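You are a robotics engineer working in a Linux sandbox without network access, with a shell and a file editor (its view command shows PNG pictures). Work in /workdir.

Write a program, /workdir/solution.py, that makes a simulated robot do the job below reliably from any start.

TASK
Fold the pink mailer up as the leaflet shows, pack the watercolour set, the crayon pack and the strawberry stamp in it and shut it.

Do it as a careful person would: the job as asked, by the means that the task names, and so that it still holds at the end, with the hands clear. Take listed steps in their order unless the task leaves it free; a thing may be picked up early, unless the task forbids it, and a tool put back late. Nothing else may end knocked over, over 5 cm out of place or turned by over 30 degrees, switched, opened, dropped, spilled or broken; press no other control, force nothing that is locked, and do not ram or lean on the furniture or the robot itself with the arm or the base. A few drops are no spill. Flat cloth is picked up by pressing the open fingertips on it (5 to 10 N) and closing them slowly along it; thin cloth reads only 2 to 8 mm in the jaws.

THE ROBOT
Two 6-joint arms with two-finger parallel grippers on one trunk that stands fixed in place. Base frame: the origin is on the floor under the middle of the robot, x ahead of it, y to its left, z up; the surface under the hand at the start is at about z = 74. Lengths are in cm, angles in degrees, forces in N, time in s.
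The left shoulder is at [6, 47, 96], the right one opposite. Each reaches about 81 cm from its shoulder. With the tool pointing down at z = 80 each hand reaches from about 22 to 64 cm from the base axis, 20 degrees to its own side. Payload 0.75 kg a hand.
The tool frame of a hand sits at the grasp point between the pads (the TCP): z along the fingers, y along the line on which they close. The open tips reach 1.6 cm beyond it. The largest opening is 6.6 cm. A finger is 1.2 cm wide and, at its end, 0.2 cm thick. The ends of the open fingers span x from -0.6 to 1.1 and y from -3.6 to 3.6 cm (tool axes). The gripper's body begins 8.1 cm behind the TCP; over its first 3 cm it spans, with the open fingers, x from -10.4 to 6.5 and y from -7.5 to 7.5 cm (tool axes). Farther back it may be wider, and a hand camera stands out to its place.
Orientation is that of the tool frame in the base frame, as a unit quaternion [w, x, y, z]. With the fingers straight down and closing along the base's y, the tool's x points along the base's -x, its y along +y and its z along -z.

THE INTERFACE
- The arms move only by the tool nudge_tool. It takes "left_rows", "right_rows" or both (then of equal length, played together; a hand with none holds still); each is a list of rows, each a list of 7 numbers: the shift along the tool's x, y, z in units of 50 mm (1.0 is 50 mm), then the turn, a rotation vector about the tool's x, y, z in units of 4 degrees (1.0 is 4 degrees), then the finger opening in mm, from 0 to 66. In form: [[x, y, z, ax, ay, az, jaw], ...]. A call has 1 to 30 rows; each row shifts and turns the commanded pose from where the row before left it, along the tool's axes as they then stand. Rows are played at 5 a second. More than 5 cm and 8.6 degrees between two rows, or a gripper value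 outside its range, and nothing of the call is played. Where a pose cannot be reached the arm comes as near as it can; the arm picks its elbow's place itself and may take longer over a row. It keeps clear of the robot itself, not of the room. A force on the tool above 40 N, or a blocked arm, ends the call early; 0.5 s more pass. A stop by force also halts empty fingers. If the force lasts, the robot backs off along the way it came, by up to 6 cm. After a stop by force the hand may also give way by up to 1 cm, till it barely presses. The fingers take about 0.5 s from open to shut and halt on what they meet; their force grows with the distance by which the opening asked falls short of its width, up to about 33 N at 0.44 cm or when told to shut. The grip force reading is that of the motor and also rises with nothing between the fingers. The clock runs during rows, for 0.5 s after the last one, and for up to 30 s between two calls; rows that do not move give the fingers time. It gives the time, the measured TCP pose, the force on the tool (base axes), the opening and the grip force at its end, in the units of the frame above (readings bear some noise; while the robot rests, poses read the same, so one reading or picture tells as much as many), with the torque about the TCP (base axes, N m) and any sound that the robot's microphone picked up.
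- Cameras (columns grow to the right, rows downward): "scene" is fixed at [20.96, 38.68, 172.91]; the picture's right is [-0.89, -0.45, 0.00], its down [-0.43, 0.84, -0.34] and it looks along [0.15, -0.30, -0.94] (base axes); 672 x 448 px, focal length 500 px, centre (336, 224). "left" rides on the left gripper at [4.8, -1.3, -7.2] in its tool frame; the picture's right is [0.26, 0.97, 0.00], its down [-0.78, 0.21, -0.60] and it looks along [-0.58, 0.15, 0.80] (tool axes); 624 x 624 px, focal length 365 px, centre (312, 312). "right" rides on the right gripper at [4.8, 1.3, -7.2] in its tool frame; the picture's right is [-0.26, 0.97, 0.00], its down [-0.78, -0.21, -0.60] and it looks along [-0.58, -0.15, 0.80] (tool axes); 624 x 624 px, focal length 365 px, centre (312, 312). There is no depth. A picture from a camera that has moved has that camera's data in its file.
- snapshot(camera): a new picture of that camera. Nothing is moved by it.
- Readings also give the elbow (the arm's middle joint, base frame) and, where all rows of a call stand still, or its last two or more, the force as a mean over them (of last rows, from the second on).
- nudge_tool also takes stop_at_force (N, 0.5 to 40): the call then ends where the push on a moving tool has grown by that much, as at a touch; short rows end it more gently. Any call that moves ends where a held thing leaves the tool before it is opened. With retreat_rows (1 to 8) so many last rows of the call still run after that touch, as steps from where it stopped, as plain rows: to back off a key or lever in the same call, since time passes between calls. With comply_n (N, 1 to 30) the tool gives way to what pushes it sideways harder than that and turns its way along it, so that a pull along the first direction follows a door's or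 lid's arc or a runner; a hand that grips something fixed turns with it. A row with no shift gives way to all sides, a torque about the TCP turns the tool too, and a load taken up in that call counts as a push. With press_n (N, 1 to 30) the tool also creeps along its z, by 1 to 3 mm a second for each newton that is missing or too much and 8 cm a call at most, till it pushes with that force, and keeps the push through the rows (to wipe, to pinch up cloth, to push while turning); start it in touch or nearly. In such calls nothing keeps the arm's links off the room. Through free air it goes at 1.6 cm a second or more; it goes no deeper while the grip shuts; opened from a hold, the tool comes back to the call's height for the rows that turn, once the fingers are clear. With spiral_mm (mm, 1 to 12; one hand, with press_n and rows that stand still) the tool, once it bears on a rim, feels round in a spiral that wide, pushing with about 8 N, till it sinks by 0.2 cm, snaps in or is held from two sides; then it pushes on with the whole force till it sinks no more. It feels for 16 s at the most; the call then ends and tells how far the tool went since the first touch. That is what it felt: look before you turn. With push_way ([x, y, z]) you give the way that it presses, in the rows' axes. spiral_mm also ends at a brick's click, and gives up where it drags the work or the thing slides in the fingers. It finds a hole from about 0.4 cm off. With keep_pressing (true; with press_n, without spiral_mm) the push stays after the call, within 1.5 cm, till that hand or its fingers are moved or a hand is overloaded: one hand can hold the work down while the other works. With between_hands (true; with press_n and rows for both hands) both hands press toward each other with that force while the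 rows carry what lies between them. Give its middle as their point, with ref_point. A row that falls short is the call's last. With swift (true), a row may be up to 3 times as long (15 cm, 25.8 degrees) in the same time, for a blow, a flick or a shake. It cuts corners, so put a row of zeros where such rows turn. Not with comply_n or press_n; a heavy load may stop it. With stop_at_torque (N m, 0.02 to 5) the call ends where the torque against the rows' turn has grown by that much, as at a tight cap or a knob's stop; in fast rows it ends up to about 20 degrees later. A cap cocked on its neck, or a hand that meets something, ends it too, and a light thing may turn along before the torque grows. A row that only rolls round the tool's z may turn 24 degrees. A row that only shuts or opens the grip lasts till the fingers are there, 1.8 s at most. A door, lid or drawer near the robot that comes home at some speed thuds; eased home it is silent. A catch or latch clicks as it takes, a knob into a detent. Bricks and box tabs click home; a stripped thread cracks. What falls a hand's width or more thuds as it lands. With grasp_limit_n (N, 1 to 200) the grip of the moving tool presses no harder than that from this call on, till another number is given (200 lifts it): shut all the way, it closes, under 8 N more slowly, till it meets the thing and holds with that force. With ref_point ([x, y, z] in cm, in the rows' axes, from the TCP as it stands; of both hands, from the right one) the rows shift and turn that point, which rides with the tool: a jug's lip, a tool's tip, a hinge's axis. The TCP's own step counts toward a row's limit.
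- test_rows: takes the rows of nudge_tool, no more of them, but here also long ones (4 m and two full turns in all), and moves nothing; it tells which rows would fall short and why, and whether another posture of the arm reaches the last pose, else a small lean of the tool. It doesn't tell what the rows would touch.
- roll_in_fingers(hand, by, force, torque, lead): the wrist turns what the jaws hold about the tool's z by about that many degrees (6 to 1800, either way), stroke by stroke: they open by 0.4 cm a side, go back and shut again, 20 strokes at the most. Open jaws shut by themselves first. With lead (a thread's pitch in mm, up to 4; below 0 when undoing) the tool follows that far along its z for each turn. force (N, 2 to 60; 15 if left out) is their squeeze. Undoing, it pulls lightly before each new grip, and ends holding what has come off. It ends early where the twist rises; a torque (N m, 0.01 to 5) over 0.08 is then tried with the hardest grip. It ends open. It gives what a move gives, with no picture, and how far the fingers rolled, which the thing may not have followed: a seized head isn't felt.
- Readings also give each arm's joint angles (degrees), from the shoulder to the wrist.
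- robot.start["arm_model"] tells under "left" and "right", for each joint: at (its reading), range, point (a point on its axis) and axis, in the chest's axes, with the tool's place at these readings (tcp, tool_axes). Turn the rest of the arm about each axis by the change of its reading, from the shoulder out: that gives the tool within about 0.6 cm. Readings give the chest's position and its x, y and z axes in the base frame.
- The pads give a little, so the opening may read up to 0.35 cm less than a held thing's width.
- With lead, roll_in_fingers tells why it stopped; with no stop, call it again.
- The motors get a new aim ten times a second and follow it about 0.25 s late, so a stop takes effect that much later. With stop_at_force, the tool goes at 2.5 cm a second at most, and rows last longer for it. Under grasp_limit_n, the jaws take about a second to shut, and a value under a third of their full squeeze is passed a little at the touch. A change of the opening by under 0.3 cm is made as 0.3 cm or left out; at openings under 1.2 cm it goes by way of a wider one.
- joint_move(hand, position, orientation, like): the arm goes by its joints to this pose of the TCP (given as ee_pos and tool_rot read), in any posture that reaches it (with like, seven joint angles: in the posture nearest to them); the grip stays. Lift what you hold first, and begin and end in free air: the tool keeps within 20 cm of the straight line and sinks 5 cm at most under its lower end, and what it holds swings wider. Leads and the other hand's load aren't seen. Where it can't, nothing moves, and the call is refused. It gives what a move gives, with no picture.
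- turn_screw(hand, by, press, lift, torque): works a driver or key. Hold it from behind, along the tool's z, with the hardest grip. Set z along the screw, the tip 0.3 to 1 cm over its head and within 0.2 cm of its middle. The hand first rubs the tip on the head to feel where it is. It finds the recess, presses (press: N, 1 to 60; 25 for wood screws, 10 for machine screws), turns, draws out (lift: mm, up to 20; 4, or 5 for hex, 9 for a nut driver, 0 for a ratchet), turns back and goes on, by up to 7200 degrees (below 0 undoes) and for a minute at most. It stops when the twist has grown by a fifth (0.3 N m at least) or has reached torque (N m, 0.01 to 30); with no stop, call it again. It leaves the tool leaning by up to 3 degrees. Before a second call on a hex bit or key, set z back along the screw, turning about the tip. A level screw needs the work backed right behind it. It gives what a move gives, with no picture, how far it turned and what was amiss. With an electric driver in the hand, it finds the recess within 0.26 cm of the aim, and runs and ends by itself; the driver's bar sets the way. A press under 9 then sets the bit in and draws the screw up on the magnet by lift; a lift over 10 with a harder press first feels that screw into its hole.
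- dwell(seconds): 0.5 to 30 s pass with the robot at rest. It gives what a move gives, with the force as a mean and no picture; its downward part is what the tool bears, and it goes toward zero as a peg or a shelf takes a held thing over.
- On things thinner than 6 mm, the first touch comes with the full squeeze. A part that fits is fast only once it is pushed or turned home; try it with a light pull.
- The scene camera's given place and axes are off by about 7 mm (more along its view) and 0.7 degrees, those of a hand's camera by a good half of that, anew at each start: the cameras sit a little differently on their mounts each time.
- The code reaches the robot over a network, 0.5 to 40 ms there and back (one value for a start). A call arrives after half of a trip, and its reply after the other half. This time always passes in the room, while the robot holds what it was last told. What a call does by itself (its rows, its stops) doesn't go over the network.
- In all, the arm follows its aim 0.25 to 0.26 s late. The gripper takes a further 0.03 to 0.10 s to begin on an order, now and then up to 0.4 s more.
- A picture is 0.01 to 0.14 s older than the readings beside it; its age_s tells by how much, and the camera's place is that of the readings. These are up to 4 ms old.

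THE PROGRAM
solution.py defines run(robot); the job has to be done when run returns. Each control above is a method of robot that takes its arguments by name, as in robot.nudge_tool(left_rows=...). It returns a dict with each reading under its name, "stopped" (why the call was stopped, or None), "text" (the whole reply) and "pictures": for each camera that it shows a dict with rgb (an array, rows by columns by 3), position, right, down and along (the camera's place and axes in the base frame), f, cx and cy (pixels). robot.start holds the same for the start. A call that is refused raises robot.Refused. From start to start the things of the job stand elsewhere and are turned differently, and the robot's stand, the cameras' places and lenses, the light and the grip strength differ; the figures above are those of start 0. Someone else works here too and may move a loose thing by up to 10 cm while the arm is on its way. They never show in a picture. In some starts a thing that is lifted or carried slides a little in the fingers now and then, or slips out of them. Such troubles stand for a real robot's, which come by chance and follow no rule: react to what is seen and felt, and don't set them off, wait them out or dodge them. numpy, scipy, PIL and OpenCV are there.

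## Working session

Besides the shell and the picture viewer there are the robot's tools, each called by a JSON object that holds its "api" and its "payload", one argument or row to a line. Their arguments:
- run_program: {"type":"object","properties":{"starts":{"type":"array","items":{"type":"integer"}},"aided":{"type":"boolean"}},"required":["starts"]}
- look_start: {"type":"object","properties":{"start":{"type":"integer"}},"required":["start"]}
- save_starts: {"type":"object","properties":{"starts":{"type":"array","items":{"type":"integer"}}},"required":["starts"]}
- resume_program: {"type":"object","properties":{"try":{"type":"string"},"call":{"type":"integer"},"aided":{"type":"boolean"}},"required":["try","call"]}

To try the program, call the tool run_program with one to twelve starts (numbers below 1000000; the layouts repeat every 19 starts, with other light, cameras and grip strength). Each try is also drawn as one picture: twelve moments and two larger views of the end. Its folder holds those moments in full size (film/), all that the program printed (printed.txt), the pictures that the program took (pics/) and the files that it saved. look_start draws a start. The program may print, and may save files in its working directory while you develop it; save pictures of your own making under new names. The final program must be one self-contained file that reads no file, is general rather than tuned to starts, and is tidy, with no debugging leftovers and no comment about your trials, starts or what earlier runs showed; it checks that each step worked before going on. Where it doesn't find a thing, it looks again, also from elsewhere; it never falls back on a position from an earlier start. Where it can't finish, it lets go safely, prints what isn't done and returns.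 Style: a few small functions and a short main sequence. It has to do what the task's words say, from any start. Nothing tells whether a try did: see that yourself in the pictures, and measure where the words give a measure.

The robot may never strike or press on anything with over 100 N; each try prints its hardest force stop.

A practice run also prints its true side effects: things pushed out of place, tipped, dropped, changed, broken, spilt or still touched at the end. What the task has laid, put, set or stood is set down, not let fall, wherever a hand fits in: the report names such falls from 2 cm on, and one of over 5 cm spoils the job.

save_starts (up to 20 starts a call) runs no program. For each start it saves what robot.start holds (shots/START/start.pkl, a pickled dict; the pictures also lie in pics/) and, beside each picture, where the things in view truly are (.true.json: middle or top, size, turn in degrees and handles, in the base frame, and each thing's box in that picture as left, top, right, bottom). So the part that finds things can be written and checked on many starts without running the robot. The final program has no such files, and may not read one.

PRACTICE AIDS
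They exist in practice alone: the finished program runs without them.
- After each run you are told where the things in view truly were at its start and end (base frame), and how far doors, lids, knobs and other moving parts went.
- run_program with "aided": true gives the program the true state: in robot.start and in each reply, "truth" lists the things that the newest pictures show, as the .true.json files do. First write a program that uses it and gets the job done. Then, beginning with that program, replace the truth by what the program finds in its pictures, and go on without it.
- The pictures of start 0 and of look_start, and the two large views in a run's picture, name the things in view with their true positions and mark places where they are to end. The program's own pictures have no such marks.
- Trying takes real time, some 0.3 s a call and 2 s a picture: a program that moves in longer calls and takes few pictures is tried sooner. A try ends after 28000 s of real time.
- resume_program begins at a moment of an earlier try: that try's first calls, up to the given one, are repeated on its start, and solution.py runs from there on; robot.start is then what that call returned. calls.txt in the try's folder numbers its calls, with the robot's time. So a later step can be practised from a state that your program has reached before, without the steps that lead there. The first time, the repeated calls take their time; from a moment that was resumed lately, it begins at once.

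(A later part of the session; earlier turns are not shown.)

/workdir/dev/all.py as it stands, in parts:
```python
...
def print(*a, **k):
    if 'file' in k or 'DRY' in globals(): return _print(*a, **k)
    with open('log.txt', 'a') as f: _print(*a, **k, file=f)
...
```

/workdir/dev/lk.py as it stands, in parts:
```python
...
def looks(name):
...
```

```bash
cd /workdir && cat src/f_pack.py src/g_shut.py dev/devlib.py dev/e32.py
```

```text
# ---------------------------------------------------------------- packing

BOARD = TABLE + 0.9
HANDY = vec(42, -26, 0)  # where the right hand works with the most room
BESIDE = vec(36, -24, TABLE + 9)  # on the way from the board to the mailer
RED, YELLOW, GREEN, BLUE = 0, 53, 120, 218  # hues


class Thing(NamedTuple):
    name: str
    size: tuple  # length, width, height
    hue: float
    patch: tuple  # size of what shows that hue
    spot: tuple  # u, v and the heading of its length in the mailer


THINGS = (Thing("watercolour set", (11, 5, 1.6), BLUE, (11, 5, 1.6), (0, 1.2, 0)),
          Thing("crayon pack", (9.2, 5.4, 1.7), YELLOW, (9.2, 5.4, 1.7), (0, -5.1, 0)),
          Thing("strawberry stamp", (4.5, 4.5, 1.8), RED, (2.6, 2.6, 0), (-1.9, 6.4, -90)))


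def hue_plan(view, hue, middle, reach, scale):
    """Seen from above at the height of `middle`: 1 on what has this hue, 0 on other print, glare and the robot, else below 0."""
    h, s, v = cv2.split(cv2.cvtColor(view.plan(view.rgb, middle[2], middle, reach, scale).astype(np.float32), cv2.COLOR_RGB2HSV))
    own = (np.abs(wrap(h - hue)) < (30 if hue == GREEN else 10)) & (s > 0.6) & (v > 40)
    own = cv2.morphologyEx(own.astype(np.uint8), cv2.MORPH_CLOSE, np.ones((int(0.8 * scale) * 2 + 1,) * 2))
    return np.where(own, 1, np.where((s > 0.7) | (s < 0.12) | (v < 55), 0, -0.5)).astype(np.float32)


def locate(views, thing, guess, reach, headings=range(0, 180, 3), scale=8):
    """Seek a thing round a guess at its top's middle. Gives that point, its heading and how well it matches."""
    rim = 7
    plans = [hue_plan(view, thing.hue, guess, reach + rim, scale) for view in views]
    box = np.array([(a, b, c) for a in (-0.5, 0.5) for b in (-0.5, 0.5) for c in (0, -1)]) * thing.patch
    best = guess, 0, 0
    for heading in headings:
        match, area = 0, 0
        for view, plan in zip(views, plans):
            rays = guess + box @ rot(Z, heading).T - view.place
            corners = view.place + rays * (guess[2] - view.place[2]) / rays[:, 2:] - guess + rim
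            shape = np.zeros((2 * rim * scale + 1,) * 2, np.float32)
            cv2.fillConvexPoly(shape, cv2.convexHull(np.round(corners[:, 1::-1] * scale * 8).astype(np.int32)), 1, shift=3)
            halo = cv2.dilate(shape, np.ones((scale + 1,) * 2)) - shape
            match, area = match + cv2.matchTemplate(plan, shape - 0.5 * halo, cv2.TM_CCORR), area + shape.sum()
        _, score, _, (column, row) = cv2.minMaxLoc(match)
        if score / area > best[2]:
            best = guess + vec(row / scale - reach, column / scale - reach, 0), heading, score / area
    return best


def find(rig, thing):
    """Where a thing lies, roughly: the scene camera looks first, then the right hand's from several places."""
    arm = rig.right
    for place in (None, (34, -24), (34, -40), (48, -32), (46, -18), (30, -8)):
        if place:
            rig.approach({arm: [Pose(vec(*place, 104), axes(leaning(0, 25), Y), OPEN)] * 2})
        top, heading, match = locate([View(rig, place and arm)], thing, vec(42, -15, BOARD + thing.size[2]), 40,
                                     range(0, 180, 10), 3)
        print("find", thing.name, top.round(1), heading, round(match, 2))  #DEV
        if match > 0.28:
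            return top, heading
    raise Trouble(f"the {thing.name} isn't in view")


def inspect(views, thing, top):
    """From close by: the middle of the thing's top and its heading, or None where it isn't there."""
    top, heading, match = locate(views, thing, top, 4)
    print("inspect", top.round(2), heading, round(match, 2))  #DEV
    if match < 0.55:
        return None
    if thing.hue == RED:  # the berry is printed off the middle and askew; its leaves tell how
        berry, leaves = (np.argwhere(hue_plan(views[-1], hue, top, 2.5, 10) > 0.5) / 10 - 2.5 for hue in (RED, GREEN))
        if len(leaves) > 30:
            way = leaves.mean(0) - berry.mean(0)
            top, heading = top + vec(*berry.mean(0) + 0.28 * way, 0), np.degrees(np.arctan2(way[1], way[0])) - 109
    beside = top + np.outer((-1, 1), level(heading + 90)) * (thing.size[1] / 2 + 0.9) - thing.size[2] * Z
    red, _, blue = (sample(views[-1].rgb[..., i], views[-1].project(beside)) for i in range(3))
    return vec(*top[:2], (TABLE if np.all(blue > red) else BOARD) + thing.size[2]), heading


def holding(foot, heading, jaw):
    """The upright pose that holds a thing whose underside has its middle at `foot`."""
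    return Pose(foot + 1.85 * Z - 0.7 * level(heading), axes(-Z, level(heading - 90)), jaw)


def grasp_heading(arm, thing, top, heading):
    """The best way round for the hand to take a thing, clear of the robot and the mailer; None if there is none."""
    options = []
    for turned in heading + np.arange(0, 360, 90 if thing.size[0] == thing.size[1] else 180):
        pose = holding(top - thing.size[2] * Z, turned, OPEN)
        if arm.at_ease(pose):
            options.append(((HAND_OUTLINE @ pose.tool[1]).max(), turned))
    return min(options)[1] if options else None


def drag_closer(rig, arm, thing, top, heading):
    """Draw a thing, with the fingertips on its top, to where the hand can take it."""
    way = unit((HANDY - top) * (1, 1, 0))
    distance = next(d for d in range(2, 40) if d == 39 or grasp_heading(arm, thing, top + way * d, heading) is not None)
    fingers = -cos(28) * Z - sin(28) * way
    start = max((Pose(top - 1.3 * fingers, axes(fingers, s * np.cross(way, Z)), 25, -4 * Z) for s in (1, -1)),
                key=lambda pose: (arm.joints(*pose.shifted(12 * Z)[:2]) is not None, pose.tool[1, 1]))
    rig.approach({arm: [start.shifted(12 * Z), start.shifted(1.5 * Z)]})
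    rig.move({arm: [start.shifted(0), start, start._replace(p=start.p + way * (distance + 2))]}, 0.5)
    let_go(rig, arm)


def pick(rig, arm, thing):
    """Find a thing, take it and lift it. Gives a picture of it in the jaws, or None if it isn't there."""
    top, heading = find(rig, thing)
    turned = grasp_heading(arm, thing, top, heading)
    if turned is None:
        return drag_closer(rig, arm, thing, top, heading)
    grip, views = holding(top - thing.size[2] * Z, turned, OPEN), []
    for height, aside in ((14, -1), (7, 2)):
        rig.approach({arm: [grip.shifted(height * Z + aside * level(turned))] * 2})
        views.append(View(rig, arm))
    seen = inspect(views, thing, top)
    if seen is None:
        return None
    top, heading = seen
    turned += wrap(heading - turned, 90 if thing.size[0] == thing.size[1] else 180)
    grip = holding(top - thing.size[2] * Z, turned, OPEN)
    rig.move({arm: [grip.shifted(5 * Z), grip.shifted(2.5 * Z)]})
    arm.learn()
    rig.move({arm: [grip]}, 0.5)
    where(rig, rig.m, "around", arm)  #DEV
    rig.move({arm: [grip._replace(jaw=SHUT)] * 3})
    print("width", arm.width)  #DEV
    if abs(arm.width - thing.size[1]) > 0.5:
        return rig.move({arm: [grip, grip, grip.shifted(8 * Z)]})
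    taken = View(rig, arm)
    rig.move({arm: [grip._replace(jaw=SHUT).shifted(8 * Z)]})
    return taken


def slippage(before, after, thing):
    """How far the print of a held thing has shifted along the tool's x between two pictures."""
    def colours(view, shift):
        p, tool = forward(view.arm.side, view.read + view.arm.offset)
        x, y = np.mgrid[-2:2:0.1, -1.8:1.8:0.1].reshape(2, -1)
        pixels = view.project(p + np.c_[x + 0.7 + shift, y, np.full_like(x, 1.85 - thing.size[2])] @ tool.T)
        rgb = np.array([sample(view.rgb[..., i], pixels) for i in range(3)])
        return (rgb - rgb.min(0)) / (np.ptp(rgb, axis=0) + 30)

    return min(np.arange(-2, 2.1, 0.1), key=lambda shift: np.abs(colours(after, shift) - colours(before, 0)).mean())


def put(rig, arm, mailer, thing, taken):
    """Set the thing in the jaws down on its spot in the mailer."""
    origin, turn = mailer.frame()
    u, v, heading = thing.spot + vec(0, 0, mailer.state["yaw"])

    def at(u, height, slid=0.0, jaw=SHUT):
        return holding(origin + turn @ vec(u, v, height) - slid * level(heading), heading, jaw)

    rig.approach({arm: [holding(BESIDE, thing.spot[2], SHUT), at(u - 2, 9), at(u - 1, 8.5)]})
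    slid = slippage(taken, View(rig, arm), thing)
    print("in hand", round(slid, 2), arm.width)  #DEV
    if arm.width > thing.size[1] - 0.5:
        rig.move({arm: [at(u, 8, slid), at(u, 3, slid), at(u, CARD - 0.15, slid)]}, 0.5)
        where(rig, mailer, "down", arm)  #DEV
        height, jaw = arm.pose()[0][2] - at(u, 0).p[2], min(10 * arm.width + 9, OPEN)
        rig.move({arm: [at(u, height, slid), *[at(u, height, slid, jaw)] * 3, at(u, 8, slid, jaw), at(u - 2, 9, slid, OPEN)]})


def packed(rig, arm, mailer, thing):
    """Look into the mailer from above: does the thing lie in it?"""
    origin, turn = mailer.frame()
    above = Pose(origin + turn @ vec(-2.5, 0, 14), turn @ axes(leaning(0, 15), -Y), OPEN)
    rig.approach({arm: [above] * 2})
    top, _, match = locate([View(rig, arm)], thing, origin + (CARD + thing.size[2]) * Z, 10, range(0, 180, 6), 5)
    print("packed", (turn.T @ (top - origin)).round(1), round(match, 2)); items(rig, mailer)  #DEV
    rig.move({arm: [above.shifted(vec(-2, -14, 2))]}, 2)
    return match > 0.4 and np.all(np.abs(turn.T @ (top - origin))[:2] < (HALF_DEPTH - 1.5, HALF_WIDTH - 2))


def pack(rig, mailer, thing):
    """Move a thing into the mailer, again if need be, till the hand's camera shows it there."""
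    arm, carried = rig.right, False
    for _ in range(8):
        try:
            bring(rig, mailer, FOR_PACKING)
            let_go(rig, *rig.arms)
            taken = pick(rig, arm, thing)
            if taken:
                carried = True
                put(rig, arm, mailer, thing, taken)
        except Trouble as trouble:
            print("Starting over:", trouble)
            failed(rig, trouble)  #DEV
            let_go(rig, arm)
        done = carried and packed(rig, arm, mailer, thing)
        park(rig, arm)
        look(rig, mailer)
        if done:
            return
    raise Trouble(f"the {thing.name} can't be packed")


# ---------------------------------------------------------------- shutting

def crease_tuck(rig, arm, mailer, angle=112):
    """Pinch the tuck flap from the side and roll it over."""
    def grip(turned, jaw=SHUT):
        return mailer.but({"tuck": turned}).pinch("tuck", (29.1, 8.3 * arm.side), level(-100 * arm.side), Z * arm.side, jaw)

    start, rest = mailer.state["tuck"], 0.52 * angle
    bear_down(rig, rig.other(arm), mailer)
    rig.approach({arm: [grip(start, 50).backed(12), grip(start, 50).backed(5)]})
    rig.move({arm: [grip(start, 50), *[grip(start)] * 3]})
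    rig.move({arm: [grip(turned) for turned in np.linspace(start, angle, 9)]})
    rig.wait(2)
    rig.move({arm: [grip(turned) for turned in np.linspace(angle, rest, 4)] + [grip(rest, 40), grip(rest, 40).backed(10)]})
    mailer.state["tuck"] = rest


def fold_wing(rig, arm, mailer, angle=168):
    """Push a wing round with the front finger till the jaws squeeze it against the lid."""
    s = arm.side

    def push(turned, off=0.15):
        turn, shift = mailer.but({**dict.fromkeys(PLACE, 0), ("wing", s): turned}).placements()["wing", s]
        point = shift + turn @ vec(18.8, 14 * s, -off * (turned < 140)) - TABLE * Z
        return mailer.touch(point, leaning(-90 * s, 78), -X * s, np.interp(turned, (110, 180), (OPEN, 5)), s)

    start = np.clip(mailer.state["wing", s] - 10, 0, 70)
    bear_down(rig, rig.other(arm), mailer)
    rig.approach({arm: [push(start, 2).backed(12), push(start, 2).backed(4)]})
    rig.move({arm: [push(start, 2)] + [push(turned) for turned in np.linspace(start, angle, 14)]}, 0.7)
    rig.wait(4)
    rig.move({arm: [push(turned) for turned in np.linspace(angle, 80, 7)] + [push(80).backed(10)]})
    mailer.state["wing", s] = 92


def close_lid(rig, arm, mailer):
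    """Squeeze the corner of lid and tuck flap from the side, lead the flap in behind the front wall and press the lid home."""
    s, inward = arm.side, -arm.side * mailer.frame()[1][:, 1]

    def corner(lid, tuck, off=0.0, load=0.0):
        placed = mailer.but({"lid": lid, "tuck": tuck}).placements()
        on_flap, apex, on_lid = (placed[name][1] + placed[name][0] @ vec(u, 7.3 * s, 0)
                                 for name, u in (("tuck", 29.5), ("lid", 26.15), ("lid", 22.8)))
        into = unit(on_flap + on_lid - 2 * apex)
        tool = axes(cos(23) * inward + sin(23) * into, (on_flap - on_lid) * s)
        return Pose((on_flap + on_lid) / 2 - off * into - tool @ vec(-0.35, 0, 1.6), tool,
                    min(10 * np.linalg.norm(on_flap - on_lid), OPEN), -load * Z)

    def on_top(height, load=0):
        return mailer.touch((-2.5, 7.3 * s, height), leaning(-90 * s, 58), -X * s, OPEN, -s, (0, 0, -load))

    lid, tuck = mailer.state["lid"], mailer.state["tuck"]
    let_go(rig, rig.other(arm))
    rig.approach({arm: [corner(lid, tuck, 2).backed(8), corner(lid, tuck, 1.5)]})
    rig.move({arm: [corner(lid, tuck), corner(lid, 80, 0, 1.5), corner(lid + 3, 100, 0, 3), corner(lid + 8, 118, 0, 3)]}, 0.4)
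    truth(rig, "wrapped", None); where(rig, mailer, rig.reply.get("right_finger_force"), arm)  #DEV
    rig.move({arm: [corner(angle, 118, 0, 2.5) for angle in np.linspace(lid + 8, 50, 6)]}, 0.6)
    truth(rig, "over", None); where(rig, mailer, rig.reply.get("right_finger_force"), arm)  #DEV
    rig.move({arm: [corner(angle, 118, 0, 2.5) for angle in (60, 72)]}, 0.5)
    truth(rig, "in", None); where(rig, mailer, "", arm)  #DEV
    rig.move({arm: [on_top(9.2, 1.5)]}, 0.4)
    truth(rig, "taken", None); where(rig, mailer, "", arm)  #DEV
    rig.move({arm: [on_top(7.1, 2), on_top(7, 7)]}, 0.4)
    rig.wait(8)
    truth(rig, "pressed", None); where(rig, mailer, "", arm)  #DEV
    rig.move({arm: [on_top(7.3), on_top(10), on_top(16).backed(8)]})
    mailer.state.update(lid=90, tuck=90)

import pickle, os, sys, time
np.set_printoptions(precision=2, suppress=True, linewidth=200)
class Counted:
    def __init__(self, robot, n=0):
        self._r, self.n, self.start, self.Refused = robot, n, robot.start, robot.Refused
    def __getattr__(self, name):
        f = getattr(self._r, name)
        def g(**k):
            self.n += 1
            return f(**k)
        return g
def checkpoint(tag, rig, mailer, **extra):
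    d = dict(arms=[dict(a.__dict__) for a in rig.arms], rig={k: v for k, v in rig.__dict__.items() if k not in ('robot', 'left', 'right', 'arms', 'views', 'reply', 'm')}, mailer=dict(mailer.__dict__), n=rig.robot.n, extra=extra)
    pickle.dump(d, open(f'ck_{tag}.pkl', 'wb')); print('CHECKPOINT', tag, 'call', rig.robot.n)
def restore(robot, path):
    d = pickle.load(open(path, 'rb'))
    rig = Rig.__new__(Rig); rig.clicks = 0; rig.__dict__.update(d['rig']); rig.robot = Counted(robot, d['n']) if robot else None
    rig.arms = []
    for a in d['arms']:
        arm = Arm.__new__(Arm); arm.push = np.zeros(3); arm.__dict__.update(a); rig.arms.append(arm)
    rig.left, rig.right = rig.arms
    m = Mailer(0, 0, 0); m.__dict__.update(d['mailer']); m.state = {('tabs', 1): 0, ('tabs', -1): 0, **m.state}
    return rig, m
def overlay(view, mailer, name=None):
    im = view.rgb.copy()
    for o in mailer.outlines():
        o = in_front(o, view)
        if len(o) > 2: cv2.polylines(im, [np.round(np.clip(view.project(o), -3e3, 3e3) * 8).astype(np.int32)], True, (0, 255, 0), 1, cv2.LINE_AA, 3)
    if name: cv2.imwrite(name, im[..., ::-1])
    return im
def dump_views(name, views, mailer):
    pickle.dump(([dict({k: v for k, v in v.__dict__.items() if k not in ('rig', 'arm')}, armname=v.arm.name if v.arm else None) for v in views], dict(mailer.state)), open(name, 'wb'))
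def load_views(name, rig):
    ds, st = pickle.load(open(name, 'rb')); out = []
    for d in ds:
        v = View.__new__(View); v.__dict__.update(d); v.rig = rig; v.arm = getattr(rig, d['armname']) if d['armname'] else None; out.append(v)
    m = Mailer(0, 0, 0); m.state.update(st)
    return out, m
def short(n):
    w = n.replace('pink mailer', '').split()
    return ''.join(x[0] for x in w).upper() if len(w) > 1 else (w[0] if w else 'box')
KEYS = {'front ear': 'front ear', 'back ear': 'back ear', 'lid wing': 'wing', 'outer wall': 'outer', 'wall top': 'top', 'inner wall': 'inner'}
def true_state(T, yaw0):
    st = {}; axis = {}; piv = {}; cen = {}
    for t in T:
        if t['name'] == 'pink mailer': st.update(x=t['centre'][0], y=t['centre'][1], yaw=wrap(t['yaw'] + 90), tilt=t['tilt'])
        if 'now' in t and t['name'].startswith('pink'):
            w = t['name'].replace('pink mailer ', '').split(); s = {'left': 1, 'right': -1}.get(w[0])
            key = (KEYS[' '.join(w[1:])], s) if s else {'front wall': 'front', 'back wall': 'back', 'lid': 'lid'}.get(' '.join(w), 'tuck')
            st[key] = t['now']; axis[key] = np.array(t['axis']) * (s or 1); piv[key] = np.array(t['pivot']); cen[key] = np.array(t['centre'])
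    Tm = rot(Z, st.get('yaw', yaw0))
    def elev(name):
        for s in (1, -1):
            if (name, s) in axis: a = Tm.T @ axis[name, s]; return np.degrees(np.arctan2(a[2], a[0]))
    if 'back' not in st and elev('back ear') is not None: st['back'] = elev('back ear')
    if 'front' not in st and elev('front ear') is not None: st['front'] = -elev('front ear')
    if 'lid' not in st and 'back' in st and elev('wing') is not None: st['lid'] = wrap(elev('wing') - st['back'])
    for s in (1, -1):
        for k in ('top', 'inner'):
            if (k, s) in piv and ('outer', s) not in st and k == 'top' and 'x' in st:
                a = Tm.T @ (piv[k, s] - (st['x'], st['y'], 74.15)); st['outer', s] = np.degrees(np.arctan2(a[2], a[1] * s - 10.83))
    return st
def show(st):
    n = lambda k: k if isinstance(k, str) else 'LR'[k[1] < 0] + ''.join(w[0] for w in k[0].split())
    return ' '.join(f"{n(k)}={v:.{1 if k in ('x', 'y') else 0}f}" for k, v in st.items() if abs(v) > 2.5 or k in ('x', 'y', 'yaw'))
def truth(rig, tag='', *arms):
    T = []
    if globals().get('QUIET'): return
    for a in arms or (None,): v = View(rig, a); T += rig.truth or []
    st = true_state(T, rig.m.state['yaw']); rig.true = st
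    print(f'[{tag}] #{rig.robot.n}', show({k: st[k] for k in ['x', 'y', 'yaw', 'tilt', *PANELS] if k in st and (k in rig.m.loose or k not in PANELS or abs(st[k] - 90) > 6)}))
    return v
def where(rig, mailer, tag='', *arms):
    o, T = mailer.frame()
    print(f'  ({tag})', *[f"{a.name[0]} miss {(T.T @ (a.pose()[0] - a.goal()[0])).round(1)} {np.linalg.norm(to_rotvec(a.pose()[1].T @ a.goal()[1])):.0f}deg F {a.force.round()} w {a.width}" for a in arms or rig.arms])
def tipat(arm, m, finger=0):
    o, T = m.frame(); p, R = arm.pose()
    return T.T @ (p + R @ vec(0.25, finger * arm.width / 2, 1.6) - o)
def relook(rig, m, tag='', arms=(None,), extra={}):
    v = truth(rig, tag, *arms[::-1])
    m.state.update({k: x for k, x in rig.true.items() if k != 'tilt'})
    e = fit_mailer([v], m, {'x': 1, 'y': 1, 'yaw': 3, **extra}, (12, 8, 4))
    print('    fit', len(e), np.median(np.abs(e)).round(2), np.round([m.state[k] for k in ('x', 'y', 'yaw', *extra)], 2))
    return v
STATES = {}
def _state(rig):
    import copy
    return copy.deepcopy(dict(arms=[dict(a.__dict__) for a in rig.arms], rig={k: v for k, v in rig.__dict__.items() if k not in ('robot', 'left', 'right', 'arms', 'views', 'reply', 'm', 'truth')}, mailer=dict(rig.m.__dict__), n=rig.robot.n))
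def _save(rig):
    if getattr(rig, 'm', None) is not None and hasattr(rig.robot, 'n'):
        STATES[rig.robot.n] = _state(rig); pickle.dump(STATES, open('states.pkl', 'wb'))
_play = Rig.play
def _play2(self, tracks, **o):
    _save(self); r = _play(self, tracks, **o); _save(self); return r
Rig.play = _play2
def at(robot, name, n):
    """state of try `name` after call n"""
    S = pickle.load(open(f'/workdir/runs/{name}/states.pkl', 'rb'))
    k = max(k for k in S if k <= n); d = S[k]; d['n'] = n; print('resumed from state', k, 'at call', n)
    pickle.dump(d, open('/tmp/_ck.pkl', 'wb'))
    rig, m = restore(robot, '/tmp/_ck.pkl'); STATES.update({j: s for j, s in S.items() if j < k})
    return rig, m
_restore = restore
def restore(robot, path):
    rig, m = _restore(robot, path); rig.m = m; return rig, m

_update = Rig.update
def _update2(self, reply):
    _update(self, reply)
    for l in reply['text'].split('\n'):
        if any(w in l for w in ('sound', 'click', 'heard', 'thud', 'microphone')): print('  SOUND', self.robot.n if hasattr(self.robot, 'n') else '', l[:150])
Rig.update = _update2
def record(rig, m, views, creases):
    rig_prior[:] = [dict(m.state), creases, time.process_time()]
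rig_prior = []
def report(rig, m, views, errors, creases):
    st = true_state([t for v in views for t in v.truth or []], m.state['yaw']); rig.true = st; rig.truth = [t for v in views for t in v.truth or []]
    n = lambda k: k if isinstance(k, str) else 'LR'[k[1] < 0] + ''.join(w[0] for w in k[0].split())
    keys = [k for k in ('x', 'y', 'yaw', *PANELS) if k in PLACE or k in m.loose and (abs(m.state[k]) > 6 or abs(st.get(k, 0)) > 6 or k in rig_prior[1]) or k not in m.loose and abs(st.get(k, m.state[k]) - m.state[k]) > 6]
    def one(k):
        d = 1 if k in ('x', 'y') else 0
        off = k in st and abs(st[k] - m.state[k]) > (0.45 if d else 1.5 if k == 'yaw' else 5)
        return f"{n(k)}={m.state[k]:.{d}f}" + (f"(!{st[k]:.{d}f})" if off else '')
    print(f"[look] #{rig.robot.n} t={rig.reply['time_s']:.0f}", *map(one, keys), f"e={np.mean(np.abs(errors) < 2):.2f}", *(['TILT', st['tilt']] if st.get('tilt', 0) > 2 else []))
    with open('looks.pkl', 'ab') as f:
        pickle.dump(([dict({k: v for k, v in v.__dict__.items() if k not in ('rig', 'arm', 'truth', 'rgb')}, png=cv2.imencode('.png', v.rgb)[1], armname=v.arm.name if v.arm else None) for v in views], rig_prior[0], rig_prior[1], st, rig.robot.n), f)
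    _save(rig)
def failed(rig, e):
    import traceback; print('   at', [f'{f.name}:{f.lineno}' for f in traceback.extract_tb(e.__traceback__)][1:-1], rig.robot.n)
    if 'DRY' in globals(): raise e
    truth(rig, 'trouble')
def items(rig, m):
    o, T = m.frame()
    for t in {t['name']: t for t in rig.truth or []}.values():
        if t['name'] in [x.name for x in THINGS]: print('   ', t['name'], (T.T @ (t['centre'] - o)).round(1), wrap(t['yaw'] - m.state['yaw'], 180).round(), t['tilt'])
def steps(rig, m, first=0, last=99):
    todo = [(fold, x) for x in FOLDING] + [(pack, (x,)) for x in THINGS] + [(fold, x) for x in SHUTTING]
    for i, (f, args) in list(enumerate(todo))[first:last]:
        print('==', i, args[0].name if f is pack else args[2].__name__, 'from call', rig.robot.n); _save(rig)
        try: f(rig, m, *args)
        except Exception as e:
            if 'DRY' in globals(): raise
            import traceback; print('FAILED', repr(e), [f'{f.name}:{f.lineno}' for f in traceback.extract_tb(e.__traceback__)], rig.robot.n); return truth(rig, 'failed')
    let_go(rig, *rig.arms); print('END')

_print = print
def print(*a, **k):
    if 'file' in k or 'DRY' in globals(): return _print(*a, **k)
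    with open('log.txt', 'a') as f: _print(*a, **k, file=f)
def at_any(robot, *options):
    def off(o):
        S = pickle.load(open(f'/workdir/runs/{o[0]}/states.pkl', 'rb')); d = S[max(k for k in S if k <= o[1])]
        return sum(np.abs(np.delete(robot.start[a['name'] + '_joint angles'], 2) - a['read']).sum() for a in d['arms'])
    o = min(options, key=off); print('AT', o, round(off(o), 1))
    return (*at(robot, *o[:2]), *o[2:])
def run(robot):
    if 'DRY' in globals():
        rig, m = restore(robot, '/workdir/runs/017_start5/ck_ready.pkl')
        park(rig, *rig.arms); NOTES.clear()
    else:
        rig = Rig(Counted(robot)); m = rig.m = get_ready(rig)
    steps(rig, m)
_T = {'w': (52.5, -29.1, -86), 'c': (43.7, -30, -81), 's': (59, -28.2, -79)}
_seat = seat_tabs
class _V:
    def __init__(s, *a): pass
def _find(rig, th): x, y, h = _T[th.name[0]]; return vec(x, y, 76.5), h
DRY_STUBS = dict(View=_V, find=_find, inspect=lambda v, th, top: _find(None, th), locate=lambda v, th, g, *a: (g, 0, 1), slippage=lambda *a: 0, items=lambda *a: None, seat_tabs=lambda *a: _seat(*a) + 2)
DRY_LOOK = {('wing', 1): [22, 48], 'back': [44, 79], 'front': [17, 85]}
```

```bash
cd /workdir && ls runs | tail -20; for s in 13 3; do echo "=== $s"; grep -v '^  aligned' runs/078_start$s/log.txt | awk '/^== 7/,0' | cut -c1-220 | head -90; done; ls runs/078_start13 runs/078_start13/film; ls runs/078_start13/pics | tail -30
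```

```text
075_start10
075_start13
075_start18
075_start2
075_start7
076_start1
076_start10
076_start13
076_start18
076_start2
076_start7
077_start10
078_start11
078_start13
078_start18
078_start3
078_start4
078_start6
078_start8
078_start9
=== 13
== 7 kink_flap from call 182
  (slid) l miss [-0.4 -0.1  0. ] 1deg F [11. -3.  6.] w 1.21 r miss [-0.1 -0.4 -0. ] 0deg F [10.  6.  4.] w 1.22
[look] #192 t=552 x=35.2 y=11.7(!12.2) yaw=-6 front=73 back=70 Lfe=88(!81) Lbe=88(!83) Rfe=86 Rbe=85 e=0.97
[look] #204 t=588 x=35.3 y=11.7(!12.3) yaw=-5 front=75 back=71 Lfe=88(!81) Lbe=88(!83) Rfe=86 Rbe=85 Ri=23 e=0.95
== 8 lift_flap from call 204
[look] #213 t=616 x=35.4 y=11.7(!12.3) yaw=-5 front=74 back=70 Lfe=88(!81) Lbe=88(!83) Rfe=86 Rbe=85 Ro=38 Ri=21 e=0.99
== 9 roll_side from call 213
[low] #223 x=35.3 y=12.3 yaw=-5 front=89 back=88 lid=5 Lfe=81 Lbe=83 Rfe=90 Rbe=90 Ro=89 Rt=98 Ri=59
  () r miss [-0.1  0.   0.2] 0deg F [-10. -19.   4.] w 3.62
STOP stopped in row 8 (right hand): the held thing left the tool; the commanded pose is now the [-1.3 -0.6  2.5] [-1.2 -2.1  1.2]
[caged] #228 x=35.3 y=11.9 yaw=-5 tilt=4 front=89 back=89 lid=5 Lfe=76 Lbe=77 Lo=4 Rfe=90 Rbe=90 Ro=90 Rt=80 Ri=100
  SOUND 229 heard: click, click
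[seated] #231 x=35.2 y=11.6 yaw=-5 front=90 back=91 lid=5 Lfe=67 Lbe=67 Rfe=90 Rbe=90 Ro=90 Rt=80 Ri=100
  () r miss [-0.1 -0.6 -0.9] 1deg F [ 2.  8. 11.] w 0.92
[look] #241 t=683 x=35.5 y=10.9(!11.5) yaw=-6 lid=8 Lfe=91(!66) Lbe=89(!66) e=0.71
== 10 kink_flap from call 241
[look] #250 t=707 x=41.1 y=0.6(!1.2) yaw=15(!17) lid=8 Lfe=91(!66) Lbe=88(!67) e=0.92
[look] #259 t=736 x=41.2 y=0.4(!0.9) yaw=15 lid=8 Lfe=91(!66) Lbe=88(!67) Li=26 e=0.90
== 11 lift_flap from call 259
[look] #268 t=764 x=41.2 y=0.5 yaw=15 lid=6 Lfe=91(!66) Lbe=87(!67) Lo=2 Li=32 e=0.95
[look] #277 t=793 x=41.2 y=0.5 yaw=15 lid=6 Lfe=91(!66) Lbe=87(!67) Lo=2 Li=33 e=0.98
[look] #286 t=821 x=41.1 y=0.5 yaw=15 lid=6 Lfe=91(!66) Lbe=86(!67) Lo=2 Li=32 e=0.96
[look] #295 t=850 x=41.0 y=0.5 yaw=15 lid=6 Lfe=91(!66) Lbe=86(!67) Lo=3 Li=31 e=0.95
FAILED Trouble("lift flap with the left hand doesn't work") ['steps:1502', 'fold:1332'] 295
[failed] #296 x=41.3 y=0.9 yaw=16 lid=5 Lfe=66 Lbe=67
=== 3
== 7 kink_flap from call 182
  (slid) l miss [-0.4  0.   0. ] 0deg F [10. -6.  1.] w 1.18 r miss [-0.2 -0.1 -0. ] 0deg F [11.  7.  4.] w 1.13
[look] #192 t=551 x=35.3 y=11.7(!12.2) yaw=-6 front=74 back=72 lid=4 Lfe=87(!81) Lbe=86 Rfe=91 Rbe=84 e=0.98
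[look] #204 t=588 x=35.3 y=11.8(!12.4) yaw=-6 front=75 back=72 lid=4 Lfe=87(!81) Lbe=86 Rfe=91(!83) Rbe=86(!80) Ri=22 e=0.98
== 8 lift_flap from call 204
[look] #213 t=616 x=35.4 y=11.9(!12.4) yaw=-6 front=75 back=72 lid=4 Lfe=87(!81) Lbe=87(!81) Rfe=91(!84) Rbe=84 Ro=37 Ri=22 e=1.00
== 9 roll_side from call 213
[low] #223 x=35.4 y=12.3 yaw=-5 front=84 back=85 lid=6 Lfe=83 Lbe=83 Rfe=89 Rbe=89 Ro=88 Rt=68 Ri=86
  () r miss [-0.1  0.1  0.1] 0deg F [ -9. -22.   5.] w 3.81
STOP stopped in row 6 (right hand): the held thing left the tool; the commanded pose is now the [ 1.1 -0.4  1.7] [1.8 3.4 0.2]
[caged] #228 x=35.5 y=12.3 yaw=-5 tilt=3 front=84 back=86 lid=7 Lfe=81 Lbe=81 Lo=3 Rfe=90 Rbe=90 Ro=90 Rt=57 Ri=119
[seated] #231 x=35.5 y=12.3 yaw=-5 front=85 back=87 lid=7 Lfe=78 Lbe=77 Rfe=90 Rbe=90 Ro=90 Rt=63 Ri=117
  () r miss [-0.1  0.  -0.2] 0deg F [ 6. 11. 20.] w 0.85
STOP stopped in row 8 (right hand): the held thing left the tool; the commanded pose is now the [-0.4  0.8  0.9] [ 0.6 -0.4  0.1]
[caged] #237 x=35.5 y=12.2 yaw=-5 front=85 back=87 lid=6 Lfe=78 Lbe=77 Rfe=90 Rbe=90 Ro=90 Rt=57 Ri=119
[seated] #240 x=35.5 y=12.2 yaw=-5 front=85 back=87 lid=7 Lfe=78 Lbe=77 Rfe=90 Rbe=90 Ro=90 Rt=62 Ri=118
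  () r miss [-0.2  0.   0.1] 0deg F [ -5. -11.  24.] w 0.9
STOP stopped in row 8 (right hand): the held thing left the tool; the commanded pose is now the [1.  0.8 1.7] [ 0.8  0.4 -0.3]
[caged] #246 x=35.5 y=12.2 yaw=-5 front=85 back=87 lid=7 Lfe=79 Lbe=78 Rfe=90 Rbe=90 Ro=90 Rt=58 Ri=120
  SOUND 248 heard: click, click
[seated] #249 x=35.5 y=12.1 yaw=-5 front=86 back=88 lid=7 Lfe=76 Lbe=75 Rfe=90 Rbe=90 Ro=90 Rt=83 Ri=97
  () r miss [-0.4 -0.1 -1. ] 1deg F [ -5. -10.  22.] w 0.92
[look] #259 t=707 x=35.4 y=11.5(!12.0) yaw=-6 lid=7 Lfe=87(!74) Lbe=86(!74) e=0.98
== 10 kink_flap from call 259
[look] #268 t=731 x=41.5 y=0.8 yaw=16 lid=7 Lfe=87(!75) Lbe=85(!75) e=0.98
[look] #277 t=759 x=41.6 y=0.5 yaw=16 lid=7 Lfe=87(!75) Lbe=85(!75) Li=22 e=0.98
== 11 lift_flap from call 277
[look] #286 t=787 x=41.7 y=0.5 yaw=15 lid=6 Lfe=87(!76) Lbe=85(!76) Lo=3 Li=25 e=0.99
[look] #295 t=815 x=41.7 y=0.6 yaw=15 lid=7 Lfe=87(!76) Lbe=85(!76) Lo=4 Li=25 e=0.99
[look] #304 t=842 x=41.7 y=0.6 yaw=15 lid=7 Lfe=87(!76) Lbe=85(!76) Lo=5 Li=25 e=0.99
[look] #313 t=870 x=41.8 y=0.6 yaw=15 lid=7 Lfe=87(!76) Lbe=84(!76) Lo=5 Li=24 e=0.97
FAILED Trouble("lift flap with the left hand doesn't work") ['steps:1502', 'fold:1332'] 313
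[failed] #314 x=41.9 y=0.9 yaw=16 lid=7 Lfe=76 Lbe=76
runs/078_start13:
calls.txt
film
film.png
log.txt
looks.pkl
pics
printed.txt
solution.py
states.pkl
views.pkl

runs/078_start13/film:
00_0s.png
01_47s.png
02_83s.png
03_134s.png
04_210s.png
05_298s.png
06_395s.png
07_517s.png
08_588s.png
09_683s.png
10_793s.png
11_850s.png
282_scene.json
282_scene.png
283_right.json
283_right.png
291_scene.json
291_scene.png
292_left.json
292_left.png
300_scene.json
300_scene.png
301_left.json
301_left.png
309_scene.json
309_scene.png
310_left.json
310_left.png
318_scene.json
318_scene.png
319_left.json
319_left.png
327_scene.json
327_scene.png
328_left.json
328_left.png
336_scene.json
336_scene.png
337_left.json
337_left.png
338_scene.json
338_scene.png
```

```bash
cd /workdir && for d in runs/076_start* runs/078_start*; do echo "== $d"; grep -E '^\[low\]' -A1 $d/log.txt | cut -c1-200; done; for s in 6 8 11; do echo "== $s";  grep -E '^== 11' -B1 -A1 runs/078_start$s/log.txt | cut -c1-200; done;  for d in runs/076_start*; do echo "== $d"; grep -E '^== 11' -B1 -A1 $d/log.txt | cut -c1-200; done
```

```text
== runs/076_start1
[low] #229 x=34.6 y=11.6 yaw=-5 front=85 back=86 lid=3 Lfe=82 Lbe=80 Rfe=90 Rbe=90 Ro=90 Rt=93 Ri=63
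  () r miss [0.3 0.  0.1] 0deg F [-10. -23.   5.] w 3.59
--
[low] #273 x=41.5 y=0.5 yaw=15 front=88 back=88 lid=4 Lfe=90 Lbe=90 Lo=89 Lt=98 Li=58 Rbe=90 Ro=90 Rt=94 Ri=86
  () l miss [-0.1 -0.  -0. ] 0deg F [-8. 11.  4.] w 3.83
== runs/076_start10
[low] #230 x=35.9 y=11.7 yaw=-6 front=85 back=85 lid=8 Lfe=85 Lbe=83 Rfe=90 Rbe=90 Ro=90 Rt=95 Ri=60
  () r miss [0.1 0.2 0.1] 0deg F [-11. -19.   4.] w 3.85
== runs/076_start13
[low] #221 x=35.4 y=12.2 yaw=-5 front=88 back=86 lid=5 Lfe=81 Lbe=83 Lw=5 Rfe=90 Rbe=90 Ro=90 Rt=99 Ri=58
  () r miss [-0.   0.   0.4] 0deg F [-11. -19.   3.] w 3.53
--
[low] #265 x=41.8 y=0.8 yaw=16 front=87 back=87 lid=5 Lfe=90 Lbe=90 Lo=89 Lt=98 Li=60 Rbe=90 Ro=90 Rt=80
  () l miss [-0.   0.   0.2] 1deg F [-10.  12.   5.] w 3.65
== runs/076_start18
[low] #243 x=35.6 y=11.9 yaw=-5 front=86 back=85 lid=6 Lfe=84 Lbe=82 Rfe=90 Rbe=90 Ro=89 Rt=94 Ri=62
  () r miss [ 0.5 -0.2  0.4] 1deg F [-10. -23.   7.] w 3.7
== runs/076_start2
[low] #230 x=35.3 y=12.0 yaw=-5 front=86 back=86 lid=5 Lfe=86 Lbe=86 Rfe=90 Rbe=90 Ro=90 Rt=98 Ri=58
  () r miss [-0.   0.1  0.3] 1deg F [-10. -18.   4.] w 3.84
--
[low] #274 x=41.4 y=0.6 yaw=16 front=88 back=88 lid=5 Lfe=90 Lbe=90 Lo=90 Lt=99 Li=56 Ro=90 Rt=94 Ri=86
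  () l miss [-0.  -0.1  0.1] 0deg F [-8. 12.  4.] w 3.7
== runs/076_start7
[low] #231 x=35.3 y=12.0 yaw=-5 front=86 back=85 lid=7 Lfe=84 Lbe=81 Rfe=90 Rbe=90 Ro=90 Rt=94 Ri=62
  () r miss [-0. -0.  0.] 1deg F [-11. -22.   5.] w 3.77
--
[low] #275 x=40.4 y=0.0 yaw=15 front=86 back=85 lid=7 Lfe=90 Lbe=90 Lo=90 Lt=94 Li=62 Rbe=90 Ro=90 Rt=70 Ri=110
  () l miss [0.4 0.  0.4] 0deg F [-8. 14.  7.] w 3.64
== runs/078_start11
[low] #223 x=34.8 y=11.6 yaw=-6 front=86 back=88 lid=6 Lfe=81 Lbe=83 Rfe=90 Rbe=90 Ro=90 Rt=98 Ri=59
  () r miss [ 0.4 -0.1  0.5] 0deg F [ -8. -19.   6.] w 3.5
--
[low] #280 x=41.1 y=0.4 yaw=15 lid=6 Lfe=90 Lbe=90 Lo=90 Lt=99 Li=56
  () l miss [ 0.2 -0.1  0.1] 0deg F [-8. 13.  5.] w 3.69
== runs/078_start13
[low] #223 x=35.3 y=12.3 yaw=-5 front=89 back=88 lid=5 Lfe=81 Lbe=83 Rfe=90 Rbe=90 Ro=89 Rt=98 Ri=59
  () r miss [-0.1  0.   0.2] 0deg F [-10. -19.   4.] w 3.62
== runs/078_start18
[low] #231 x=36.0 y=12.3 yaw=-5 front=86 back=83 lid=6 Lfe=89 Lbe=86 Rfe=90 Rbe=89 Ro=89 Rt=44 Ri=111
  () r miss [0.1 0.2 0.3] 0deg F [-11. -20.   5.] w 3.61
== runs/078_start3
[low] #223 x=35.4 y=12.3 yaw=-5 front=84 back=85 lid=6 Lfe=83 Lbe=83 Rfe=89 Rbe=89 Ro=88 Rt=68 Ri=86
  () r miss [-0.1  0.1  0.1] 0deg F [ -9. -22.   5.] w 3.81
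== runs/078_start4
[low] #232 x=35.0 y=12.3 yaw=-5 front=91 back=88 lid=6 Lfe=82 Lbe=82 Rfe=90 Rbe=90 Ro=90 Rt=70 Ri=86
  () r miss [0.2 0.  0.2] 0deg F [ -8. -18.   4.] w 3.78
== runs/078_start6
[low] #226 x=35.9 y=11.7 yaw=-6 front=89 back=87 lid=7 Lfe=77 Lbe=77 Rfe=90 Rbe=90 Ro=89 Rt=97 Ri=59
  () r miss [0.3 0.1 0.3] 0deg F [-2. -6.  5.] w 3.63
== runs/078_start8
[low] #232 x=35.9 y=11.6 yaw=-5 front=86 back=85 lid=6 Lfe=82 Lbe=83 Rfe=90 Rbe=90 Ro=89 Rt=92 Ri=63
  () r miss [0.6 0.1 0.5] 1deg F [ -9. -21.   5.] w 3.74
== runs/078_start9
[low] #224 x=35.4 y=11.5 yaw=-5 front=85 back=82 lid=5 Lfe=84 Lbe=84 Rfe=89 Rbe=89 Ro=89 Rt=63 Ri=93
  () r miss [0.2 0.1 0.2] 0deg F [ -8. -17.   4.] w 3.64
== 6
[look] #262 t=735 x=41.6 y=0.4 yaw=15 lid=8 Lfe=83(!69) Lbe=83(!68) Li=24 e=0.91
== 11 lift_flap from call 262
[look] #271 t=763 x=41.5 y=0.5 yaw=15 lid=8 Lfe=83(!70) Lbe=83(!69) Lo=1 Li=29 e=0.99
== 8
[look] #274 t=762 x=41.3 y=0.6 yaw=15 Lfe=84(!73) Lbe=84(!71) Li=13 e=0.96
== 11 lift_flap from call 274
[look] #283 t=791 x=41.2 y=0.6 yaw=15 Lfe=84(!73) Lbe=83(!71) Lo=5 Li=20 e=0.98
== 11
[look] #265 t=741 x=41.4 y=0.6 yaw=15 lid=8 Lfe=89(!76) Lbe=90 Li=22 e=0.89
== 11 lift_flap from call 265
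[look] #274 t=768 x=41.7(!41.0) y=0.6 yaw=15 Lfe=89(!82) Lbe=90 Lo=37 Li=20 e=0.87
== runs/076_start1
[look] #258 t=752 x=41.8 y=0.7 yaw=15 front=91 back=85 Lfe=86 Lbe=85 Li=24 Rfe=84(!90) Rbe=81(!90) Ro=92 Rt=90 Ri=90 e=0.98
== 11 lift_flap from call 258
[look] #267 t=781 x=41.9 y=0.6 yaw=15 front=91 back=85 lid=6 Lfe=86 Lbe=85 Lo=35 Li=22 Rfe=84(!90) Rbe=80(!90) Ro=92 Rt=90 Ri=90 e=0.98
== runs/076_start10
== runs/076_start13
[look] #250 t=732 x=41.5 y=0.4 yaw=15 front=86 back=86 Lfe=89(!80) Lbe=91 Li=25 Rfe=90 Rbe=90 Ro=89 Rt=89(!79) Ri=90(!101) e=0.99
== 11 lift_flap from call 250
  SOUND 254 heard: click, click
== runs/076_start18
== runs/076_start2
[look] #259 t=744 x=41.5 y=0.7 yaw=15 front=90 back=86 lid=6 Lfe=93(!82) Lbe=82 Li=19 Rfe=86 Rbe=83 Ro=87 Rt=88(!94) Ri=90 e=0.98
== 11 lift_flap from call 259
[look] #268 t=773 x=41.6 y=0.7 yaw=15 front=89 back=86 lid=7 Lfe=93(!84) Lbe=82 Lo=40 Li=16 Rfe=86 Rbe=83 Ro=87 Rt=88(!94) Ri=90 e=0.98
== runs/076_start7
[look] #260 t=756 x=40.9(!40.4) y=0.1 yaw=16 front=86 back=86 lid=5 Lfe=95 Lbe=85 Li=20 Rfe=83(!90) Rbe=86 Ro=89 Rt=89(!69) Ri=90(!111) e=0.90
== 11 lift_flap from call 260
[look] #269 t=785 x=41.3(!40.4) y=0.2 yaw=16 front=83 back=88 lid=3 Lfe=95 Lbe=86 Lo=33 Li=28 Rfe=83(!90) Rbe=86 Ro=89 Rt=86(!70) Ri=90(!110) e=0.88
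```

```bash
cd /workdir && ls runs/078_start3/pics | sed -n '1,400p' | grep png | tr '\n' ' '; cat runs/078_start3/calls.txt | sed -n 210,262p | cut -c1-160
```

```text
000_left.png 000_right.png 000_scene.png 005_scene.png 009_left.png 011_left.png 014_left.png 016_left.png 018_left.png 021_left.png 023_left.png 026_left.png 030_right.png 032_right.png 035_right.png 038_right.png 040_right.png 043_right.png 045_right.png 048_right.png 049_scene.png 050_scene.png 060_scene.png 061_left.png 062_right.png 076_scene.png 077_left.png 087_scene.png 088_left.png 109_scene.png 110_left.png 120_scene.png 121_left.png 122_right.png 136_scene.png 137_left.png 154_scene.png 155_left.png 176_scene.png 177_left.png 197_scene.png 198_left.png 218_scene.png 219_right.png 227_scene.png 228_left.png 229_right.png 241_scene.png 242_right.png 250_scene.png 251_right.png 261_right.png 267_right.png 270_right.png 276_right.png 279_right.png 285_right.png 288_right.png 298_scene.png 299_right.png 307_scene.png 308_left.png 316_scene.png 317_left.png 325_scene.png 326_left.png 334_scene.png 335_left.png 343_scene.png 344_left.png 352_scene.png 353_left.png 354_scene.png 210 611.4 s nudge_tool
211 616.1 s nudge_tool
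212 616.1 s snapshot
213 616.2 s snapshot
214 622.4 s nudge_tool
215 624.7 s nudge_tool
216 626.5 s nudge_tool
217 629.3 s nudge_tool
218 632.9 s nudge_tool
219 634.9 s nudge_tool
220 637.8 s nudge_tool
221 642.0 s nudge_tool
222 646.8 s nudge_tool
223 646.8 s snapshot
224 649.2 s nudge_tool
225 649.9 s joint_move
226 650.6 s joint_move
227 652.6 s nudge_tool
228 652.6 s snapshot
229 654.6 s nudge_tool
230 657.0 s nudge_tool
231 657.0 s snapshot
232 658.4 s nudge_tool
233 660.6 s nudge_tool
234 661.4 s joint_move
235 662.1 s joint_move
236 663.4 s nudge_tool
237 663.5 s snapshot
238 665.4 s nudge_tool
239 667.8 s nudge_tool
240 667.9 s snapshot
241 669.9 s nudge_tool
242 672.5 s nudge_tool
243 673.2 s joint_move
244 674.0 s joint_move
245 675.3 s nudge_tool
246 675.3 s snapshot
247 677.3 s nudge_tool
248 679.7 s nudge_tool
249 679.7 s snapshot
250 681.3 s nudge_tool
251 685.1 s nudge_tool
252 689.5 s nudge_tool
253 693.7 s nudge_tool
254 695.8 s nudge_tool
255 697.9 s nudge_tool
256 703.1 s nudge_tool
257 707.1 s nudge_tool
258 707.2 s snapshot
259 707.2 s snapshot
260 712.6 s nudge_tool
261 714.9 s nudge_tool
262 719.3 s nudge_tool
```

```bash
cd /workdir && cat > dev/t7.py <<'E'
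import pickle,sys,re,glob
import numpy as np
for d in sorted(glob.glob('runs/076_*')+glob.glob('runs/078_*')):
    log=open(d+'/log.txt').read()
    n=int(re.search(r'== 9 roll_side from call (\d+)',log)[1])
    low=re.search(r'\[low\].*',log)[0]
    f=open(d+'/looks.pkl','rb'); L=[]
    while True:
        try: L.append(pickle.load(f))
        except EOFError: break
    l=[x for x in L if x[4]<=n][-1]; st=l[3]
    S=pickle.load(open(d+'/states.pkl','rb')); est=S[n]['mailer']['state']
    print(d[5:], ' '.join(f"{k if isinstance(k,str) else k[0][:7]+str(k[1])}={st.get(k,np.nan):.0f}" for k in ['front','back',('front ear',-1),('back ear',-1),('outer',-1),('top',-1),('inner',-1)]), 'err', np.round([est[k]-st[k] for k in ('x','y','yaw')],1), '|', re.search(r'front=\d+ back=\d+',low)[0], re.search(r'Rt=.*',low)[0])
E
python3 dev/t7.py
```

```text
076_start1 front=73 back=70 front e-1=83 back ea-1=81 outer-1=38 top-1=1 inner-1=18 err [0.4 0.1 0.1] | front=85 back=86 Rt=93 Ri=63
076_start10 front=73 back=69 front e-1=84 back ea-1=80 outer-1=38 top-1=1 inner-1=20 err [ 0.2 -0.   0.2] | front=85 back=85 Rt=95 Ri=60
076_start13 front=71 back=70 front e-1=83 back ea-1=80 outer-1=38 top-1=1 inner-1=19 err [ 0.2 -0.6 -0.5] | front=88 back=86 Rt=99 Ri=58
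076_start18 front=73 back=69 front e-1=83 back ea-1=82 outer-1=38 top-1=1 inner-1=20 err [-0.2  0.1  0.5] | front=86 back=85 Rt=94 Ri=62
076_start2 front=74 back=70 front e-1=83 back ea-1=81 outer-1=40 top-1=4 inner-1=11 err [ 0.3 -0.1  0.1] | front=86 back=86 Rt=98 Ri=58
076_start7 front=74 back=69 front e-1=82 back ea-1=80 outer-1=38 top-1=1 inner-1=17 err [ 0.5 -0.1  0.3] | front=86 back=85 Rt=94 Ri=62
078_start11 front=72 back=71 front e-1=84 back ea-1=80 outer-1=38 top-1=1 inner-1=18 err [ 0.6  0.1 -0.1] | front=86 back=88 Rt=98 Ri=59
078_start13 front=72 back=70 front e-1=83 back ea-1=81 outer-1=38 top-1=1 inner-1=19 err [ 0.2 -0.6 -0.2] | front=89 back=88 Rt=98 Ri=59
078_start18 front=72 back=70 front e-1=84 back ea-1=82 outer-1=38 top-1=1 inner-1=21 err [-0.3  0.1 -0. ] | front=86 back=83 Rt=44 Ri=111
078_start3 front=73 back=70 front e-1=84 back ea-1=81 outer-1=37 top-1=1 inner-1=20 err [ 0.1 -0.5 -0.5] | front=84 back=85 Rt=68 Ri=86
078_start4 front=73 back=70 front e-1=84 back ea-1=83 outer-1=38 top-1=1 inner-1=16 err [ 0.4 -0.4 -0.1] | front=91 back=88 Rt=70 Ri=86
078_start6 front=72 back=68 front e-1=83 back ea-1=82 outer-1=38 top-1=1 inner-1=19 err [-0.1 -0.3  1.1] | front=89 back=87 Rt=97 Ri=59
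078_start8 front=73 back=70 front e-1=84 back ea-1=82 outer-1=38 top-1=1 inner-1=18 err [-0.3  0.1  0.4] | front=86 back=85 Rt=92 Ri=63
078_start9 front=73 back=70 front e-1=82 back ea-1=80 outer-1=38 top-1=1 inner-1=17 err [0.2 0.1 0.3] | front=85 back=82 Rt=63 Ri=93
```

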